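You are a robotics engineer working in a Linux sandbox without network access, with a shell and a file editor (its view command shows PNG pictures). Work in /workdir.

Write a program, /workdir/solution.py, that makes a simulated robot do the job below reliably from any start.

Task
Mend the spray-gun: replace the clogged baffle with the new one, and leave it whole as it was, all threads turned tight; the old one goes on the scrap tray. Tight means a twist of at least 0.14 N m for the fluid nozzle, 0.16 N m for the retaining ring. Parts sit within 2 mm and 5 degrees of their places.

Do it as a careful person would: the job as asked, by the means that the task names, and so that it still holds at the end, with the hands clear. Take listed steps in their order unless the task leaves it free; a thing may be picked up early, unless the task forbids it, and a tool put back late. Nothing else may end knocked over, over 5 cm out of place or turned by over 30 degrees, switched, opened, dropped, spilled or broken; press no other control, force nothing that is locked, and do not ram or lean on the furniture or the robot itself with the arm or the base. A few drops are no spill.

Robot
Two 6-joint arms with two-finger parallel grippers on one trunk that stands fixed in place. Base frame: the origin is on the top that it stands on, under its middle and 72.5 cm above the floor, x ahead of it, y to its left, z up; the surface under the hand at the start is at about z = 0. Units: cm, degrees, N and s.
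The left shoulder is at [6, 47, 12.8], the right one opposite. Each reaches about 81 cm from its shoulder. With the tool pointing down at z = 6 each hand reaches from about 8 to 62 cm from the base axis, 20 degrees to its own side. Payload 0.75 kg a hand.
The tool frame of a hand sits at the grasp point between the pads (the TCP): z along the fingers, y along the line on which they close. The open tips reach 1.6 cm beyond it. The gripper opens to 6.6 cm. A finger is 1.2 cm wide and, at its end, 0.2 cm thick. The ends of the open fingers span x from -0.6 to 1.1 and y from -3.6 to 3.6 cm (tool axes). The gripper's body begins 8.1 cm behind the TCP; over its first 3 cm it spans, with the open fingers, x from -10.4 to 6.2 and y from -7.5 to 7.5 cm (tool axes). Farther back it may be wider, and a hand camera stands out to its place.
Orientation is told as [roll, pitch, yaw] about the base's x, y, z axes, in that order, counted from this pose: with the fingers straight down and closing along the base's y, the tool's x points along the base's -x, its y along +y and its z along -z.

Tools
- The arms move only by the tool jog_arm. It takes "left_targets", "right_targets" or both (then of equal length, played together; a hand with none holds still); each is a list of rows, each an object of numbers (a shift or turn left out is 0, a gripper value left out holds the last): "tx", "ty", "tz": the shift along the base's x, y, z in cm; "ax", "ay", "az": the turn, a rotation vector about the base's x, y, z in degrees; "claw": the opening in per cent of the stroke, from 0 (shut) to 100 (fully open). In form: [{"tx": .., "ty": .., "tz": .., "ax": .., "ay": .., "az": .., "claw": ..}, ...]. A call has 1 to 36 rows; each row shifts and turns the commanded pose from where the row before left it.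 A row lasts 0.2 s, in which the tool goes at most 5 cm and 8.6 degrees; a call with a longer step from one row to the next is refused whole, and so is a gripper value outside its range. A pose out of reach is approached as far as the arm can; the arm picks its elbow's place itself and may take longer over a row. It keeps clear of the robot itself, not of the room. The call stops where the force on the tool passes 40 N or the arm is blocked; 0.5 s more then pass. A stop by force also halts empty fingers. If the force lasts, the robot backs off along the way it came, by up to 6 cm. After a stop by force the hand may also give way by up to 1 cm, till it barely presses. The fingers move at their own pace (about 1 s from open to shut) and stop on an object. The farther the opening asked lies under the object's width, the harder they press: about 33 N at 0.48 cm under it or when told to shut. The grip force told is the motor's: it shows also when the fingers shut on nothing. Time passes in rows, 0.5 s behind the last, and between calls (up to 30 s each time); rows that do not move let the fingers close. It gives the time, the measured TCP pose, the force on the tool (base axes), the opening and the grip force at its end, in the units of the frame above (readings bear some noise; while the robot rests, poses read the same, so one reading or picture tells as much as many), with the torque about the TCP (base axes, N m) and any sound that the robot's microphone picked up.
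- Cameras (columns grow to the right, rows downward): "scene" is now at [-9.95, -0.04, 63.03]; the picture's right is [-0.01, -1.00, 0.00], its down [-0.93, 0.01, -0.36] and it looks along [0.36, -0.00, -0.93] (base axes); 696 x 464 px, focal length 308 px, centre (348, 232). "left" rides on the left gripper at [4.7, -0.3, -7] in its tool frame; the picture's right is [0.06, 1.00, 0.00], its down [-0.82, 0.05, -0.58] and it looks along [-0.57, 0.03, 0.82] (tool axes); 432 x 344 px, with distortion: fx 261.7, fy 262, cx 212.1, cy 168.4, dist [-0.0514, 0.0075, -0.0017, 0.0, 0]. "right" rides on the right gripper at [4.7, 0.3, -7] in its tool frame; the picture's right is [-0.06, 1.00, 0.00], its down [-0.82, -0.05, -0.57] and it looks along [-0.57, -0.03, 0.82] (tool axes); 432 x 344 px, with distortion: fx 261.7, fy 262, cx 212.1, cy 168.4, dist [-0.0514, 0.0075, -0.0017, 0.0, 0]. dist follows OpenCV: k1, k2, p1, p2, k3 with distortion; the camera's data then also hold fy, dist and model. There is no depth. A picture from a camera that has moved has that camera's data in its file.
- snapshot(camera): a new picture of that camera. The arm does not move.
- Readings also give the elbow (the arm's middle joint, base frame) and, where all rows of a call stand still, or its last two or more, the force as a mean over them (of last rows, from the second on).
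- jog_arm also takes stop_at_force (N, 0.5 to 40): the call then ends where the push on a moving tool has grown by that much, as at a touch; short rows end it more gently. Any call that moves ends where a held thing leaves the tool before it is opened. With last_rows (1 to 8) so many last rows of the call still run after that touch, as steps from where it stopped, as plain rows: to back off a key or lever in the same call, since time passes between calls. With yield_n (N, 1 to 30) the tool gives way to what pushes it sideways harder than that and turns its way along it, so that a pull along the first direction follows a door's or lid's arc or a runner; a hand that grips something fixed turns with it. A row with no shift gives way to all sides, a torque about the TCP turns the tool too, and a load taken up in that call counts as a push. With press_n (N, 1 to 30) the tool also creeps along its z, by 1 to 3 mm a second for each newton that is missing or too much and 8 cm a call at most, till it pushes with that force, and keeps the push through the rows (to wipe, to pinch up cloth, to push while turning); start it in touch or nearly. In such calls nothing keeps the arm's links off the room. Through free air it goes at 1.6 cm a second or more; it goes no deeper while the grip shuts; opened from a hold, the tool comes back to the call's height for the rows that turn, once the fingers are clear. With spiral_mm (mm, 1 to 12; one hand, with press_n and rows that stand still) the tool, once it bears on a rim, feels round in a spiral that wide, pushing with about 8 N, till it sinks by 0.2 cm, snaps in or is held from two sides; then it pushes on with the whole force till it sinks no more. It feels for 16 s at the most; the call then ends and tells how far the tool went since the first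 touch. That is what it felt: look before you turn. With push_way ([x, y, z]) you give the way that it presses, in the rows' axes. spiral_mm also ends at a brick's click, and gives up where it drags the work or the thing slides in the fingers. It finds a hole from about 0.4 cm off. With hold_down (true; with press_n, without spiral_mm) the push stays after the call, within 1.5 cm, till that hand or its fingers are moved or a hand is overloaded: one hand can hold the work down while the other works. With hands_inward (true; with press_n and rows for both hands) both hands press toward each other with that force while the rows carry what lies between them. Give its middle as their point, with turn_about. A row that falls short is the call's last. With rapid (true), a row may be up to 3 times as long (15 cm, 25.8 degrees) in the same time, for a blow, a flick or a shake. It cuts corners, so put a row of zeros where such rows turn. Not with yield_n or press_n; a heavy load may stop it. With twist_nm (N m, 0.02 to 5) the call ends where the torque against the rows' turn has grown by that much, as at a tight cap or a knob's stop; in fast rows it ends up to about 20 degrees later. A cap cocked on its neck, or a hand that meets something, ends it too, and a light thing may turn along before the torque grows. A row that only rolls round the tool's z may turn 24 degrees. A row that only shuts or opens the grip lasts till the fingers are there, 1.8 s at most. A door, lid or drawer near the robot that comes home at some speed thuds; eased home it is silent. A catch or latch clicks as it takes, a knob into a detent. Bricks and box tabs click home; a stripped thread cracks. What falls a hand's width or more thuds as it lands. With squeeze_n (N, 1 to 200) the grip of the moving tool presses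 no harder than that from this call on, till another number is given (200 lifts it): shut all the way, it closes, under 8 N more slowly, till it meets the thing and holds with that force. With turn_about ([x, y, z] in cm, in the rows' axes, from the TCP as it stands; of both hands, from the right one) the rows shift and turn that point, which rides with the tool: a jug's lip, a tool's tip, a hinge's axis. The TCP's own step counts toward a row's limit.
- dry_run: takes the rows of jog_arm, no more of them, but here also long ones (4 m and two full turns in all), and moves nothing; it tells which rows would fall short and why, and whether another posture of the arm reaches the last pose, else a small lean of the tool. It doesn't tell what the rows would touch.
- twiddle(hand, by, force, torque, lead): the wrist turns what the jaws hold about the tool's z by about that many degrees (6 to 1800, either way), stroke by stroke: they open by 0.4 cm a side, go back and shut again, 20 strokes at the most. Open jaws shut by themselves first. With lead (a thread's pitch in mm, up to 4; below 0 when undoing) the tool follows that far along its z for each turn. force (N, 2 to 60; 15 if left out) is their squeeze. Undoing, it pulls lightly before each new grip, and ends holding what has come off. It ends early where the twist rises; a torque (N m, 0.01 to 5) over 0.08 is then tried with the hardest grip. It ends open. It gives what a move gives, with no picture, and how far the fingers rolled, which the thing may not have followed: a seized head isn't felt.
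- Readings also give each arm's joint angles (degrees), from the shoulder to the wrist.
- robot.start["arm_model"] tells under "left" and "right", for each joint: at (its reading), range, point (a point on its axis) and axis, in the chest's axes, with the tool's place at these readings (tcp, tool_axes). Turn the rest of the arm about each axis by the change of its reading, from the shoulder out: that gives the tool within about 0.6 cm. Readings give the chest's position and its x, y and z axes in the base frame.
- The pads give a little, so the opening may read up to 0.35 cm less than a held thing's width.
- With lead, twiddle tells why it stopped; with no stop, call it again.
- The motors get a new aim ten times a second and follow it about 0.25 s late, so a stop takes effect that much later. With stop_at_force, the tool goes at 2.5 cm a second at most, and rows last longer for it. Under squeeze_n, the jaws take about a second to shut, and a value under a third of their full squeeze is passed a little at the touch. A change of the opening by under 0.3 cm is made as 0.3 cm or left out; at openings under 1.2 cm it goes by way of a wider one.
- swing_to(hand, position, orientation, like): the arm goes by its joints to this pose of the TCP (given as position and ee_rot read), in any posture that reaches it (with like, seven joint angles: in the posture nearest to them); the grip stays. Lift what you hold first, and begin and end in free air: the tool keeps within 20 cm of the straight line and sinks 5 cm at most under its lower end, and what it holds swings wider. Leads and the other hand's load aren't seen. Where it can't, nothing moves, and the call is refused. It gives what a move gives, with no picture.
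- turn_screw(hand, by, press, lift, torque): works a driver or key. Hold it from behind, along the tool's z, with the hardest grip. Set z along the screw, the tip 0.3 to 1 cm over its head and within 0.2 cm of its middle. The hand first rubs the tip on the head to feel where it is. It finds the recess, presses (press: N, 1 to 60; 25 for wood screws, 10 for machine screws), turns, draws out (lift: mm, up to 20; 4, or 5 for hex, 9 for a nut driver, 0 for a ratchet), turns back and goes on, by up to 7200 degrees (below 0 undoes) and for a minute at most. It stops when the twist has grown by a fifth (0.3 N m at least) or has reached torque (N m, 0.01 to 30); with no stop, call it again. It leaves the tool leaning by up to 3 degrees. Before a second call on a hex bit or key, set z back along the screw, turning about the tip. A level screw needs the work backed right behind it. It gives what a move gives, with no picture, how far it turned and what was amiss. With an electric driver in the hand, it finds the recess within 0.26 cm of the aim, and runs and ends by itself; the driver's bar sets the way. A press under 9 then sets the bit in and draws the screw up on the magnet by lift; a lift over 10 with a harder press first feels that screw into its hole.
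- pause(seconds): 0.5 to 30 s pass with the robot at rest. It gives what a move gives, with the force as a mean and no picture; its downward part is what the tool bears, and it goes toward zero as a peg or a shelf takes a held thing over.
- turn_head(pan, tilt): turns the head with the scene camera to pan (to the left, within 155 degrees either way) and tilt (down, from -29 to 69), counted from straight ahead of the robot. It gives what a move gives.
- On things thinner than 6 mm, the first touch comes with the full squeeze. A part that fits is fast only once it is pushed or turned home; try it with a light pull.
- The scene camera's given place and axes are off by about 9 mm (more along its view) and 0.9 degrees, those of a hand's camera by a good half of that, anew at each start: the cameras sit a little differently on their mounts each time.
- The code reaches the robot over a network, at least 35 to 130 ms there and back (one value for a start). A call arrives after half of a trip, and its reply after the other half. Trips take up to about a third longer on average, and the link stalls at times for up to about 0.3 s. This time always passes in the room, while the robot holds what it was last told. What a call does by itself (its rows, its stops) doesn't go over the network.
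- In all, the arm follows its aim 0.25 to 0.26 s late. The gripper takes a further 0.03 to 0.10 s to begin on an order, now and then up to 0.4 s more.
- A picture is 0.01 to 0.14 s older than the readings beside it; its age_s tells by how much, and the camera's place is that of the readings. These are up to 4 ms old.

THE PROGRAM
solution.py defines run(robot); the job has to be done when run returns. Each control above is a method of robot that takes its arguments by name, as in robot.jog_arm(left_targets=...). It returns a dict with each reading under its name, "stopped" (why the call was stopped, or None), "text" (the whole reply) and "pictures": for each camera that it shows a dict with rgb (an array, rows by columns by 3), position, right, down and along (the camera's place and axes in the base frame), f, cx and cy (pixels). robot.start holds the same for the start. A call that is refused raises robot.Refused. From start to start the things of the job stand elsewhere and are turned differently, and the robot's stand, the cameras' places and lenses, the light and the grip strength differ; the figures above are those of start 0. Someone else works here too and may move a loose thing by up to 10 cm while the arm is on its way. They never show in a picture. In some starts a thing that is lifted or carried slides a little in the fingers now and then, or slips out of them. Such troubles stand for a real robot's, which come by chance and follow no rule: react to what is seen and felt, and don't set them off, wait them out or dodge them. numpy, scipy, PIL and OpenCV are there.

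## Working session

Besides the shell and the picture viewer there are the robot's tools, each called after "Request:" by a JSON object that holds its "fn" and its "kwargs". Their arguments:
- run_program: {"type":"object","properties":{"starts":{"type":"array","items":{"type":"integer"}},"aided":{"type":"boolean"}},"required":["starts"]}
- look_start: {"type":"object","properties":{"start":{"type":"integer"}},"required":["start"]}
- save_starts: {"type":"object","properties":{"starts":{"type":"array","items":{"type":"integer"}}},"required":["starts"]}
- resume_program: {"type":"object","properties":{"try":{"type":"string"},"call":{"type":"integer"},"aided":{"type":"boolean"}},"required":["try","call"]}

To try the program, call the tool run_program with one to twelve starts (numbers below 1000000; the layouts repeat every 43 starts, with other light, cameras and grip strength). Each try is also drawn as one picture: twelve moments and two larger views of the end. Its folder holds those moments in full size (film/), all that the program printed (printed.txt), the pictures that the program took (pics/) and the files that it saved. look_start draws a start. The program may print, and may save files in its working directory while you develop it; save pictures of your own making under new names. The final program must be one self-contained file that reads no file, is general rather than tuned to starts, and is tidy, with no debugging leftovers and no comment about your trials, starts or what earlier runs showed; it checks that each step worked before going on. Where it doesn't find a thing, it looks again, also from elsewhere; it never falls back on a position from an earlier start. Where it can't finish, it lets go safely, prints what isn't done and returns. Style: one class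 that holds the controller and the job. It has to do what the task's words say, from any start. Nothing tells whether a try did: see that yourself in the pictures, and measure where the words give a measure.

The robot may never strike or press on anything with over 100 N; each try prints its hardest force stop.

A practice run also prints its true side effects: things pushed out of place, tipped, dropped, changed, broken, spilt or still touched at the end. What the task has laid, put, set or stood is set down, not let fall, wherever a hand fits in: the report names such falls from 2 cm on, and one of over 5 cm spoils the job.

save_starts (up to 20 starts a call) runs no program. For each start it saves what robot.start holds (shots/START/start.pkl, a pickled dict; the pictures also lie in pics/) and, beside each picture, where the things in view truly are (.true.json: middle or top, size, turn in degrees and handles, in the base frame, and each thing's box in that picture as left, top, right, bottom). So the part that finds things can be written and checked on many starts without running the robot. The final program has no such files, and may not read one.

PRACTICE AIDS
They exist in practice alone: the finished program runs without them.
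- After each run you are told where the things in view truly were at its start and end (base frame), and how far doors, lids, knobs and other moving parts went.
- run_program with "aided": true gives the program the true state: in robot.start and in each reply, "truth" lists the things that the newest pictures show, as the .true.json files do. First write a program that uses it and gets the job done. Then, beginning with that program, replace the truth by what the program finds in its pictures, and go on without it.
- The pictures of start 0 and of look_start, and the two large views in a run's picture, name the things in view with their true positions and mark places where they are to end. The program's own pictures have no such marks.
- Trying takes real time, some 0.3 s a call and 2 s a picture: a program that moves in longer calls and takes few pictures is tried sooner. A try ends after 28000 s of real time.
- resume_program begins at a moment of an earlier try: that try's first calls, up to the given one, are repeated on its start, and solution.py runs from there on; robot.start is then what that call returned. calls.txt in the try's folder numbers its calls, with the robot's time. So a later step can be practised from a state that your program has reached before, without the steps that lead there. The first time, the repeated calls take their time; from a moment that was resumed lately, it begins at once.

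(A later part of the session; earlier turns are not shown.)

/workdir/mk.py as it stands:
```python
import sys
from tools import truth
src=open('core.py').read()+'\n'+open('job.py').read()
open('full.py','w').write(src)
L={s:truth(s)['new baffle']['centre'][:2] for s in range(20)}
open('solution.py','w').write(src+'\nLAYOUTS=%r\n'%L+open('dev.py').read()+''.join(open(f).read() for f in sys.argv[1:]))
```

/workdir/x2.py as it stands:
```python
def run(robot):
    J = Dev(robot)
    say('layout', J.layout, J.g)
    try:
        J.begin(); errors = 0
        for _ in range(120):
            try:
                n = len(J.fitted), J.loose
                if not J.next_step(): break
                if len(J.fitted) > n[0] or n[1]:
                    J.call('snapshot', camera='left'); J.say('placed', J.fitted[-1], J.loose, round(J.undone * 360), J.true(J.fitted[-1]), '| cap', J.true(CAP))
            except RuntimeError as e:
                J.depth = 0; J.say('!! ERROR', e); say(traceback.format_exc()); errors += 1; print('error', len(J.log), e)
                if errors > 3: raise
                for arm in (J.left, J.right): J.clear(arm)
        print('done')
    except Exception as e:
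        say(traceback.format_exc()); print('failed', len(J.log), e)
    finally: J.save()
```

```bash
cd /workdir && ls && wc -l core.py job.py dev.py x2.py mk.py dtools.py && cat core.py
```

```text
an1.py
an2.py
an3.py
an4.py
an5.py
an6.py
ba.py
base.py
core.py
core_old.py
core_v2.py
core_v3.py
core_v4.py
core_v5.py
dev.py
dtools.py
e1.py
e2.py
e3.py
e4.py
fg.py
fitf.py
fitg.py
fitg2.py
fn.py
fp.py
full.py
job.py
job_v1.py
job_v2.py
job_v3.py
log.txt
m0.py
mk.py
pics
runs
shots
solution.py
start0
t1.py
t10.py
t11.py
t12.py
t13.py
t14.py
t15.py
t16.py
t17.py
t2.py
t3.py
t4.py
t5.py
t6.py
t7.py
t8.py
t9.py
tmp
tools.py
vis.py
x1.py
x2.py
  497 core.py
  685 job.py
   76 dev.py
   19 x2.py
    6 mk.py
   28 dtools.py
 1311 total
from types import SimpleNamespace as Record

import cv2
import numpy as np
from numpy.linalg import inv, norm, solve
from scipy.spatial.transform import Rotation

DOWN = np.diag([-1.0, 1.0, -1.0])
JOINTS = [0, 1, 3, 4, 5, 6]
STROKE = 6.6
TIP = 1.6
PLAY = np.array([0.12, 1.0, 0.2, 0.15, 0.25, 0.15])
SCATTER = np.array([0.06, 0.15, 0.1, 0.1, 0.1, 0.15])
SLACK = np.array([0.15, 0.15, 0.2, 0.5, 0.5, 0.5])
JITTER = np.array([0.02, 0.02, 0.02, 0.08, 0.08, 0.08])

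# Pictures are balanced on the wooden top and split into lightness, redness and yellowness.
WOOD = np.float32([0.78, 0.64, 0.49])
OPPONENT = np.float32([[1 / 3, 2, 0], [1 / 3, -2, 2], [1 / 3, 0, -2]])

# How these three change on leaving a solid across its outline.
ANY = (0, 0, 0)
LIGHT = (-1, 0, 0)
DARK = (1, 0, 0)
GREY = (0.7, 0.5, 0.5)
WHITE = (-0.6, 0.55, 0.6)
BRASS = (-0.3, -0.2, -0.93)
SHINY = (-0.7, 0, -0.7)
RED = (0, -1, 0)

# seat, entry: the height of a part's foot when it is home, and where it first meets the gun.
# grasp: the height of the TCP over that foot. colour: lightness, and redness and yellowness for each lightness.
PARTS = {
    "retaining ring": Record(width=4.75, height=3.9, seat=10.8, entry=15.0, grasp=2.5, colour=(0.48, 0.08, 0.03),
                             pitch=0.2, twist=0.38),
    "air cap": Record(width=3.06, height=3.0, seat=13.8, entry=15.3, grasp=2.7, colour=(0.65, 0.04, 0.04), pitch=0),
    "fluid nozzle": Record(width=2.16, height=2.1, seat=13.8, entry=14.7, grasp=2.0, colour=(0.7, 0.33, 0.65),
                           pitch=0.13, twist=0.33),
    "seal ring": Record(width=3.1, height=0.8, seat=13.0, entry=14.7, grasp=1.9, colour=(0.67, 0.92, 0.46), pitch=0),
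    "clogged baffle": Record(width=3.4, height=1.2, seat=11.8, entry=14.7, grasp=2.0, colour=(0.48, -0.1, -0.3), pitch=0),
    "new baffle": Record(width=3.4, height=1.2, seat=11.8, entry=14.7, grasp=2.0, colour=(0.9, 0.05, 0.04), pitch=0),
}
RING, CAP, NOZZLE, SEAL, OLD, NEW = PARTS
TABLE = np.stack(np.meshgrid(np.arange(-15, 62, 0.25), np.arange(-50, 55, 0.25), [0.0], indexing="ij"), -1)[:, :, 0]
OVERHEAD = 21.5
HEAD_POSES = (0, 69), (25, 62), (-25, 62), (0, 52)


class SprayGunJob:
    @staticmethod
    def rigid(x=(0, 0, 0), turn=(0, 0, 0)):
        T = np.eye(4)
        T[:3, :3] = cv2.Rodrigues(np.radians(np.array(turn, float)))[0]
        T[:3, 3] = x
        return T

    def step(self, x):
        return self.rigid(x[:3], x[3:])

    @staticmethod
    def unstep(T):
        return np.r_[T[:3, 3], Rotation.from_matrix(T[:3, :3]).as_rotvec(degrees=True)]

    @staticmethod
    def frame(R, x):
        U, _, V = np.linalg.svd(R)
        T = np.eye(4)
        T[:3, :3], T[:3, 3] = U @ V, x
        return T

    @staticmethod
    def apply(T, X):
        return X @ T[:3, :3].T + T[:3, 3]

    def gap_between(self, A, B):
        """Shift and turn, in fixed axes, that lead from pose A to pose B."""
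        turn = Rotation.from_matrix(B[:3, :3] @ A[:3, :3].T).as_rotvec(degrees=True)
        return np.r_[B[:3, 3] - A[:3, 3], turn]

    def moved(self, T, x):
        out = self.rigid(turn=x[3:]) @ T
        out[:3, 3] = T[:3, 3] + x[:3]
        return out

    def upright(self, x, yaw, lean=0):
        return self.rigid(x, (0, 0, yaw)) @ self.rigid(turn=(0, -lean, 0)) @ self.frame(DOWN, (0, 0, 0))

    # shapes
    @staticmethod
    def lathe(*circles, at=(0, 0), n=40):
        a = np.arange(n) * 2 * np.pi / n
        return np.vstack([np.c_[at[0] + r * np.cos(a), at[1] + r * np.sin(a), np.full(n, z)] for r, z in circles])

    @staticmethod
    def box(xs, ys, zs):
        return np.array([(x, y, z) for x in xs for y in ys for z in zs], float)

    @staticmethod
    def rod(a, b, r, n=20, phase=0):
        a, b = np.array(a, float), np.array(b, float)
        side = np.cross(b - a, (0, 0, 1)) / norm((b - a)[:2])
        t = np.arange(n) * 2 * np.pi / n + phase
        rim = r * (np.outer(np.cos(t), side) + np.outer(np.sin(t), np.cross(side, b - a) / norm(b - a)))
        return np.vstack([a + rim, b + rim])

    def shape(self, name):
        """A part as convex solids, each with the look of its outline against the table."""
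        lathe = self.lathe
        if name == RING:
            return [(lathe((2.32, 0), (2.41, 0.9), (2.41, 3.14), (2.2, 3.87)), GREY), (lathe((1.56, 3.9)), ANY)]
        if name == CAP:
            horns = [(self.box((-0.43, 0.43), (0.98 * s, 1.31 * s), (2, 3)), ANY) for s in (-1, 1)]
            return [(lathe((1.74, 0), (1.74, 0.38)), ANY), (lathe((1.55, 0.4), (1.55, 1.95)), ANY),
                    (lathe((0.5, 2.1)), ANY)] + horns
        if name == NOZZLE:
            return [(lathe((1.09, 0), (1.09, 1.03)), BRASS), (lathe((1.12, 1.03)), SHINY),
                    (lathe((0.605, 1.29), (0.12, 2.12)), ANY), (lathe((0.12, 2.12), n=12), DARK)]
        if name == SEAL:
            return [(lathe((1.56, 0), (1.56, 0.77)), RED), (lathe((0.53, 0.73)), ANY)]
        if name == OLD:
            return [(lathe((1.7, 0), (1.7, 1.19)), GREY), (lathe((0.55, 1.15)), ANY)]
        holes = [(lathe((0.16, 1.2), at=at, n=12), DARK) for at in lathe((1.2, 0), n=8)]
        return [(lathe((1.71, 0), (1.71, 1.2)), WHITE), (lathe((1.71, 1.2)), LIGHT), (lathe((0.52, 1.2)), DARK)] + holes

    def gun(self):
        """The gun with the parts that are on it. What has been put back loosely only hides what is behind it."""
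        lathe, box, rod, on = self.lathe, self.box, self.rod, self.fitted
        solids = [(box((-5.03, 5.03), (-13.56, 4.51), (0, 0.63)), GREY)]
        solids += [(lathe((0.525, 0.82), at=(x, y), n=12), LIGHT) for x in (-3.84, 3.84) for y in (3.21, -12.31)]
        solids += [(box((-3, 3), (-9.9, -4), (0.8, 7)), None), (box((-3.8, 3.8), (-7.6, -6.2), (1, 2.6)), None),
                   (rod((0, -13.17, 3.16), (0, -15.38, 2.73), 0.77), BRASS),
                   (rod((0, -1.6, 6.5), (0, -12.8, 3.9), 1.7, 4, np.pi / 4), None),
                   (rod((-1.7, 0, 5.9), (-3, 0, 5.9), 0.76), BRASS), (lathe((1.1, 1.4), (1.65, 3.5), (1.65, 9)), None),
                   (rod((0, 3.61, 6.83), (0, 4.57, 6.24), 0.97, 6), BRASS),
                   (rod((0, 1.5, 8.44), (0, 3.5, 6.88), 0.757), LIGHT), (lathe((2.05, 9.6), (2.05, 10.7)), None)]
        if RING in on:
            solids += [(lathe((2.25, 10.8), (2.27, 13.9), (2.15, 14.75)), DARK)]
        else:
            top = 13.8 if SEAL in on else 13.0 if on else 11.8
            solids += [(lathe((2.055, 10.73), (1.89, 11.8)), LIGHT)]
            solids += [(lathe((1.71, 11.8), (1.71, 13)), ANY if OLD in on else None)] * bool(on)
            solids += [(lathe((1.56, 13), (1.56, 13.8)), RED if OLD in on else None)] * (SEAL in on)
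            if NOZZLE in on:
                solids += [(lathe((1.08, 13.8), (1.08, 14.9)), ANY), (lathe((0.6, 15.1), (0.1, 15.9)), None)]
            else:
                solids += [(lathe((0.495, top), (0.495, 14.7)), (-0.3, 0.8, -0.5) if SEAL in on else BRASS)]
            solids += [(lathe((1.78, 13.8), (1.78, 14.2)), None)] * (CAP in on)
        if CAP in on:
            solids += [(lathe((1.53, 14.6), (1.53, 15.9)), None), (lathe((1.534, 15.9)), LIGHT), (lathe((0.48, 15.97)), DARK)]
            solids += [(box((-0.43, 0.43), (0.9 * s, 1.35 * s), (15.9, 16.8)), None) for s in (-1, 1)]
        return solids

    def placed(self, T, solids):
        return [(self.apply(T, X), edge) for X, edge in solids]

    @staticmethod
    def fingers(gap, whole=True):
        tip = [(-0.05, 0, TIP), (0.93, 0, TIP), (0.93, 0.19, TIP), (1.55, 1.49, -1.4), (-1.47, 0.4, -2.4)]
        root = [(-2.9, 0.8, -6.4), (2.3, 4, -2.5), (2.3, 0.8, -5), (-2.6, 4, -5)]
        X = np.array(tip + root * whole) + (0, gap / 2, 0)
        return [X, X * (1, -1, 1)]

    # arms
    def __init__(self, robot):
        self.robot, self.now = robot, robot.start
        self.random = np.random.default_rng(0)
        self.world = np.eye(4)
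        self.gun_place, self.scene_error = np.eye(4), np.eye(4)
        self.fitted, self.lying = [OLD, SEAL, NOZZLE, CAP, RING], {}
        self.tray, self.leaflet = None, None
        self.undone, self.turns, self.loose, self.misses = 0, {}, False, 0
        self.left, self.right = self.new_arm("left"), self.new_arm("right")

    def new_arm(self, name):
        model, chest = self.now["arm_model"][name], np.array(self.now["chest position"])
        axes = np.array(model["axis"])[JOINTS]
        arm = Record(name=name, at=np.array(model["at"])[JOINTS], points=np.array(model["point"])[JOINTS] + chest,
                     axes=axes / norm(axes, axis=1)[:, None], limits=np.array(model["range"])[JOINTS],
                     tcp=self.frame(np.array(model["tool_axes"]).T, model["tcp"] + chest),
                     lag=np.r_[np.zeros(12), PLAY], side=np.ones(6), held=None, hold=np.eye(4),
                     hand=1 if name == "left" else -1,
                     lag_cov=np.diag(np.r_[0.5, 0.5, 0.5, 0.1, 0.1, 0.1, 0.1, 0.5, 0.3, 0.1, 0.2, 0.1, 0.15 * PLAY] ** 2),
                     seen_at=np.zeros(3), centred=False, cal=np.zeros(18),
                     cov=np.diag(np.r_[1, 1, 1, 2.5, 2.5, 3.5, 1.5, 1.5, 0.2, 0.3, 0.3, 2, SLACK] ** 2))
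        roll, pitch, yaw = 5 * np.round(np.array(self.now[name + "_ee_rot"]) / 5)
        arm.command = self.upright(self.now[name + "_position"], yaw, -pitch)
        arm.given_mount = inv(self.reading(arm)) @ self.camera_pose(self.now["pictures"][name])
        arm.mount = arm.given_mount
        return arm

    def reading(self, arm):
        turn = Rotation.from_euler("xyz", self.now[arm.name + "_ee_rot"], degrees=True).as_matrix()
        return self.frame(turn @ DOWN, self.now[arm.name + "_position"])

    def opening(self, arm):
        return self.now[arm.name + "_finger_gap"]

    def forward(self, arm, q):
        T, axes, points = np.eye(4), [], []
        for axis, point, angle in zip(arm.axes, arm.points, q - arm.at):
            axes.append(T[:3, :3] @ axis)
            points.append(self.apply(T, point))
            turn = self.rigid(turn=axis * angle)
            turn[:3, 3] = point - turn[:3, :3] @ point
            T = T @ turn
        T, axes = T @ arm.tcp, np.array(axes)
        return T, np.r_[np.radians(np.cross(axes, T[:3, 3] - points)).T, axes.T], points

    def inverse(self, arm, T, q):
        for _ in range(40):
            now, J, _ = self.forward(arm, q)
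            error = self.gap_between(now, T)
            if norm(error) < 1e-3:
                return q
            change = solve(J.T @ J + 1e-5 * np.eye(6), J.T @ error)
            q = q + change / max(1, np.abs(change).max() / 20)
        return None

    def joints(self, arm, T=None):
        q = np.array(self.now[arm.name + "_joint angles"])[JOINTS]
        return self.inverse(arm, self.reading(arm) if T is None else T, q)

    def tool(self, arm, q=None, cal=None):
        """True pose of the tool in the gun's frame."""
        q, cal = self.joints(arm) if q is None else q, arm.cal if cal is None else cal
        return self.moved(self.step(cal[6:12]) @ self.world @ self.forward(arm, q + cal[:6])[0], cal[12:])

    def joints_for(self, arm, poses):
        """Joint angles that lead from where the arm is through these true poses, or None."""
        path = [self.joints(arm) + arm.cal[:6]]
        for T in poses:
            path.append(self.inverse(arm, inv(self.step(arm.cal[6:12]) @ self.world) @ self.moved(T, -arm.cal[12:]), path[-1]))
            if path[-1] is None:
                return None
        path = np.array(path[1:]) - arm.cal[:6]
        spare = np.minimum(path - arm.limits[:, 0], arm.limits[:, 1] - path)
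        return path if spare.min() > 1 and spare[:, 2].min() > 16 else None

    def call(self, name, **arguments):
        reply = getattr(self.robot, name)(**arguments)
        if "left_position" in reply:
            self.now = reply
        return reply

    def forget_lag(self, arm):
        arm.command, arm.lag[:6] = self.reading(arm), 0
        arm.lag_cov[:6], arm.lag_cov[:, :6] = 0, 0
        arm.lag_cov[:6, :6] = np.eye(6) * 0.3 ** 2

    def send(self, arm, poses, gap=None, **options):
        rows = []
        for T in poses:
            d = self.gap_between(arm.command, T)
            n = int(max(1, np.ceil(norm(d[:3]) / 4.9), np.ceil(norm(d[3:]) / 8.5)))
            rows += [dict(zip(("tx", "ty", "tz", "ax", "ay", "az"), (d / n).tolist())) for _ in range(n)]
            arm.command = T
        if gap is not None:
            rows[0]["claw"] = float(np.clip(100 * gap / STROKE, 0, 100))
        for i in range(0, len(rows), 36):
            reply = self.call("jog_arm", **{arm.name + "_targets": rows[i:i + 36]}, **options)
            if reply["stopped"]:
                self.forget_lag(arm)
                break
        return reply["stopped"]

    def lag_terms(self, arm, q, side):
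        """How the joints' lag depends on: a shift and a turn of the command, their sag, and their friction."""
        T, J, _ = self.forward(arm, q)
        back = inv(J)
        return np.c_[back[:, :3], back[:, 3:] @ T[:3, :3], np.eye(6), np.diag(side)]

    def drive(self, arm, path, gap=None, free=True, slack=False, **options):
        """Runs through joint angles, leading each joint by its lag, which free moves teach."""
        start = turned_at = self.joints(arm)
        idle = np.abs(np.array(path) - start).max(axis=0) < 0.03
        effort = np.where(idle, 0.5, 1) * (1, not slack, not slack, 1, 1, 1)
        before, poses = self.reading(arm), []
        for q in path:
            going = np.abs(q - turned_at) >= 0.03
            arm.side, turned_at = np.where(going, np.sign(q - turned_at), arm.side), np.where(going, q, turned_at)
            H = self.lag_terms(arm, q, arm.side * effort)
            poses.append(self.forward(arm, q + H @ arm.lag)[0])
        stopped = self.send(arm, poses, gap, **options)
        d = self.gap_between(before, self.reading(arm))
        far = min(1, norm(d[:3]) / 30 + norm(d[3:]) / 300)
        arm.lag_cov += np.diag(np.repeat([0.03 ** 2 + 0.3 ** 2 * far, 1e-4, 1e-4 + 0.2 ** 2 * far, 0], (3, 3, 6, 6)))
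        if stopped and not options.keys() & {"stop_at_force", "twist_nm"}:
            raise RuntimeError("the arm was stopped: %s" % stopped)
        if free and not stopped:
            now = self.joints(arm)
            stuck = (effort < 1) | ((np.abs(now - start) < 0.06) & (arm.side * (q - now) < 0))
            noise = np.diag((0.14 + 2 * PLAY * stuck) ** 2)
            gain = arm.lag_cov @ H.T @ inv(H @ arm.lag_cov @ H.T + noise)
            arm.lag = arm.lag + gain @ (q - now)
            arm.lag_cov -= gain @ H @ arm.lag_cov
        return stopped

    def follow(self, arm, poses, gap=None, **options):
        path = self.joints_for(arm, poses)
        if path is None:
            raise RuntimeError("a place is out of reach")
        return self.drive(arm, path, gap, **options)

    @staticmethod
    def yaw_of(T, middle=0):
        return (np.degrees(np.arctan2(-T[0, 1], T[1, 1])) - middle + 180) % 360 - 180 + middle

    def route(self, arm, goals, pace=3.0):
        """Straight lines from the tool through the goals, easing into each; the wrist turns within its range."""
        poses = [self.tool(arm)]
        for B in goals:
            A = poses[-1]
            swing = self.yaw_of(B, -65 * arm.hand) - self.yaw_of(A, -65 * arm.hand)
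            d = self.gap_between(self.moved(A, np.r_[0, 0, 0, 0, 0, swing]), B)
            d[3:] = self.rigid(turn=(0, 0, -swing))[:3, :3] @ d[3:]
            n = int(max(1, np.ceil(norm(d[:3]) / pace), np.ceil(np.hypot(norm(d[3:]), swing) / 7)))
            share = np.linspace(0, 1, n + 1 + (n > 2))[1:]
            for s in 0.6 * share + 0.4 * np.sin(share * np.pi / 2):
                poses.append(self.moved(self.moved(A, d * s), np.r_[0, 0, 0, 0, 0, swing * s]))
        return poses[1:]

    def go(self, arm, *goals, pace=3.0, gap=None, **options):
        return self.follow(arm, self.route(arm, goals, pace), gap, **options)

    def trim(self, arm, goal, across=0.04, height=0.08, tilt=0.5):
        """Settles at a pose with the joints that serve best; each one that is moved brings its own scatter."""
        scale = np.array([across, across, height, tilt, tilt, 1.2])
        for _ in range(12):
            q = self.joints(arm)
            miss = self.gap_between(self.tool(arm, q), goal) / scale
            if np.abs(miss).max() < 1:
                return True
            J = np.kron(np.eye(2), self.world[:3, :3]) @ self.forward(arm, q)[1] / scale[:, None]
            options = []
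            for used in np.array(list(np.ndindex(*[2] * 6))[1:], bool):
                change = np.zeros(6)
                change[used] = np.linalg.lstsq(J[:, used], miss, rcond=None)[0]
                scatter = SCATTER * used * np.where(change * arm.side < 0, 1.3, 1)
                options.append((norm(miss - J @ change) ** 2 + 0.6 * norm(J * scatter) ** 2, change))
            self.drive(arm, [q + min(options, key=lambda o: o[0])[1]])
        return False

    def grip(self, arm, gap, **options):
        self.send(arm, [arm.command], gap, **options)
        return self.opening(arm)

    # seeing
    def camera_pose(self, picture):
        return self.frame(np.array([picture[k] for k in ("right", "down", "along")]).T, picture["position"])

    @staticmethod
    def balanced(rgb):
        pixels = rgb[::3, ::3].reshape(-1, 3).astype(np.float32)
        warm = pixels[(pixels[:, 0] > 1.12 * pixels[:, 2]) & (pixels[:, 1] > 60)]
        image = np.sqrt(rgb * (WOOD / np.median(warm if len(warm) > 200 else pixels + 1, axis=0))) @ OPPONENT
        return np.dstack([cv2.GaussianBlur(image[..., i], (0, 0), blur) for i, blur in enumerate((0.6, 0.9, 0.9))])

    def view(self, picture):
        rgb = picture["rgb"]
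        return Record(rgb=rgb, image=self.balanced(rgb),
                      focal=np.array([picture["f"], picture.get("fy", picture["f"])]),
                      centre=np.array([picture["cx"], picture["cy"]]), dist=picture.get("dist", np.zeros(5)),
                      given=self.camera_pose(picture), size=np.array(rgb.shape[1::-1]),
                      blocked=np.zeros(rgb.shape[:2], np.uint8))

    def look(self, arm):
        view = self.view(self.call("snapshot", camera=arm.name)["pictures"][arm.name])
        view.q = self.joints(arm)
        view.pose = self.tool(arm, view.q) @ arm.mount
        self.block(view, [self.apply(inv(arm.mount), X) for X in self.fingers(self.opening(arm))])
        return view

    @staticmethod
    def project(view, X):
        p = X[..., :2] / np.maximum(X[..., 2:], 0.3)
        x, y = p[..., 0], p[..., 1]
        k1, k2, p1, p2, k3 = view.dist
        r = np.minimum(x * x + y * y, 2)
        gain = 1 + r * (k1 + r * (k2 + r * k3))
        bent = np.stack([x * gain + 2 * p1 * x * y + p2 * (r + 2 * x * x),
                         y * gain + 2 * p2 * x * y + p1 * (r + 2 * y * y)], -1)
        return bent * view.focal + view.centre

    def cover(self, view, mask, X, margin=4):
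        """Paints a convex solid, given in the camera's frame, and tells the corners of its outline."""
        uv = np.clip(self.project(view, X), -3000, 3000).astype(np.float32)
        rim = cv2.convexHull(uv, returnPoints=False).ravel()
        polygon = np.round(uv[rim]).astype(np.int32)
        cv2.fillConvexPoly(mask, polygon, 1)
        cv2.polylines(mask, [polygon], True, 1, margin)
        return np.r_[rim, rim[0]], uv

    def block(self, view, solids, margin=5):
        for X in solids:
            self.cover(view, view.blocked, X, margin)

    def outline(self, view, solids, pose, spacing=4.0, blocked=True):
        """Visible points on the rims of convex solids, which are listed from back to front."""
        covered = view.blocked * np.uint8(blocked)
        found = [np.zeros((0, 9))]
        for X, edge in solids[::-1]:
            hidden = covered.copy()
            rim, uv = self.cover(view, covered, self.apply(pose, X))
            along = np.r_[0, np.cumsum(norm(np.diff(uv[rim], axis=0), axis=1) + 1e-6)]
            if along[-1] < 10:
                covered = hidden
            elif edge is not None:
                n = max(8, int(along[-1] / spacing))
                s = (np.arange(n) + 0.5) * along[-1] / n
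                k = np.searchsorted(along, s) - 1
                A, B = X[rim[k]], X[rim[k + 1]]
                P = A + (B - A) * ((s - along[k]) / (along[k + 1] - along[k]))[:, None]
                at = np.round(self.project(view, self.apply(pose, P))).astype(int)
                keep = np.all((at > 3) & (at < view.size - 4), axis=1)
                keep[keep] = hidden[at[keep, 1], at[keep, 0]] == 0
                found.append(np.c_[P, (B - A) / norm(B - A, axis=1)[:, None], np.tile(edge, (n, 1))][keep])
        return np.vstack(found)

    def normals(self, view, marks, pose):
        X = self.apply(pose, marks[:, :3])
        uv = self.project(view, X)
        tangent = self.project(view, X + 0.01 * marks[:, 3:6] @ pose[:3, :3].T) - uv
        tangent /= norm(tangent, axis=1)[:, None] + 1e-12
        return X, uv, tangent, tangent[:, ::-1] * (1, -1)

    def edges(self, view, marks, pose, reach):
        """For each outline point: its normal in the picture, the way to the best edge, and that edge's strength."""
        X, uv, tangent, normal = self.normals(view, marks, pose)
        s = np.arange(-reach - 1, reach + 1.01, 0.5)
        rays = uv[:, None] + s[:, None] * normal[:, None]
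        profile = sum(cv2.remap(view.image, (rays + o * tangent[:, None]).astype(np.float32), None, cv2.INTER_LINEAR,
                                borderMode=cv2.BORDER_REPLICATE) for o in (-1, 0, 1)) / 3
        slope, colour = profile[:, 2:] - profile[:, :-2], marks[:, None, 6:].astype(np.float32)
        e = np.where(colour.any(axis=2), (slope * colour).sum(axis=2), norm(slope, axis=2))
        before, here, after, s = e[:, :-2], e[:, 1:-1], e[:, 2:], s[2:-2]
        merit = (here > before) * (here >= after) * np.minimum(here, 0.08 + 0.3 * here) * np.exp(-(s / reach) ** 2)
        best = np.arange(len(X)), merit.argmax(axis=1)
        a, b, c = before[best], here[best], after[best]
        strength = b * (merit[best] > 0)
        offset = s[best[1]] + np.clip(0.25 * (a - c) / np.minimum(a - 2 * b + c, -1e-9), -0.25, 0.25)
        return X, normal, offset, strength

    def align(self, view, marks, pose, x, prior, reaches):
        for reach in reaches:
            T = pose @ self.step(x)
            X, normal, offset, strength = self.edges(view, marks, T, reach)
            g = np.c_[normal, -(normal * X[:, :2]).sum(axis=1) / X[:, 2]] * (view.focal[0] / X[:, 2:]) @ pose[:3, :3]
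            J = np.c_[g, np.radians(np.cross((X - T[:3, 3]) @ pose[:3, :3], g))]
            trust, change = np.clip(strength / 0.04 - 0.2, 0, 1), np.zeros(6)
            for _ in range(4):
                w = trust / (1 + ((offset - J @ change) / max(0.5, reach / 4)) ** 2)
                information = J.T @ (w[:, None] * J)
                change = solve(information + prior, J.T @ (w * offset) - prior @ x)
            x = x + change
        hits = trust * np.exp(-(offset - J @ change) ** 2)
        return x, hits.sum() / max(len(hits), 20), information

    def guesses(self, view, solids, pose, cov, count):
        """Draws many corrections of a pose and keeps those that lay most of the outline on edges."""
        marks = self.outline(view, solids, pose, 7, blocked=False)
        if len(marks) < 8:
            return []
        _, uv, _, normal = self.normals(view, marks, pose)
        flow = np.array([self.normals(view, marks, pose @ self.step(0.01 * e))[1] - uv for e in np.eye(6)]) / 0.01
        draws = 1.3 * self.random.normal(size=(250, 200, 6)) @ np.linalg.cholesky(cov).T
        slopes = np.array([cv2.Sobel(view.image, -1, *way, scale=1 / 8) for way in ((1, 0), (0, 1))])
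        slopes[:, view.blocked > 0] = 0
        total = np.zeros(draws.shape[:2])
        for i, colour in enumerate(marks[:, 6:].astype(np.float32)):
            at = (uv[i] + draws @ flow[:, i]).astype(np.float32)
            low = np.clip(at.min(axis=(0, 1)) - 3, 0, view.size - 8).astype(int)
            high = np.clip(at.max(axis=(0, 1)) + 4, low + 8, view.size).astype(int)
            slope = np.tensordot(normal[i].astype(np.float32), slopes[:, low[1]:high[1], low[0]:high[0]], 1)
            strength = slope @ colour if colour.any() else norm(slope, axis=2)
            strength = cv2.dilate(np.clip(strength / 0.05 - 0.25, 0, 1), np.ones((4, 4)))
            total += cv2.remap(strength, at - np.float32(low), None, cv2.INTER_LINEAR)
        best = draws.reshape(-1, 6)[np.argsort(-total.ravel())[:400]]
        shifts, kept = np.tensordot(best, flow, 1), []
        while len(best) and len(kept) < count:
            kept.append(best[0])
            apart = norm(shifts - shifts[0], axis=2).mean(axis=1) > 2.5
            best, shifts = best[apart], shifts[apart]
        return kept

    def fit(self, view, solids, pose, cov, count=5):
        """Refines a pose in the camera's frame; gives the correction, the share of edges met and the information."""
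        prior, results = inv(cov), [(np.zeros(6), 0, np.zeros((6, 6)))]
        for x in [np.zeros(6)] + self.guesses(view, solids, pose, cov, count):
            for spacing, reaches in ((6, (3, 3) if x.any() else (6, 4)), (3, (3, 2, 2, 2))):
                marks = self.outline(view, solids, pose @ self.step(x), spacing)
                if len(marks) < 8:
                    break
                x, score, information = self.align(view, marks, pose, x, prior, reaches)
            else:
                results.append((x, score, information))
        return max(results, key=lambda r: r[1] - 0.003 * r[0] @ prior @ r[0])
```

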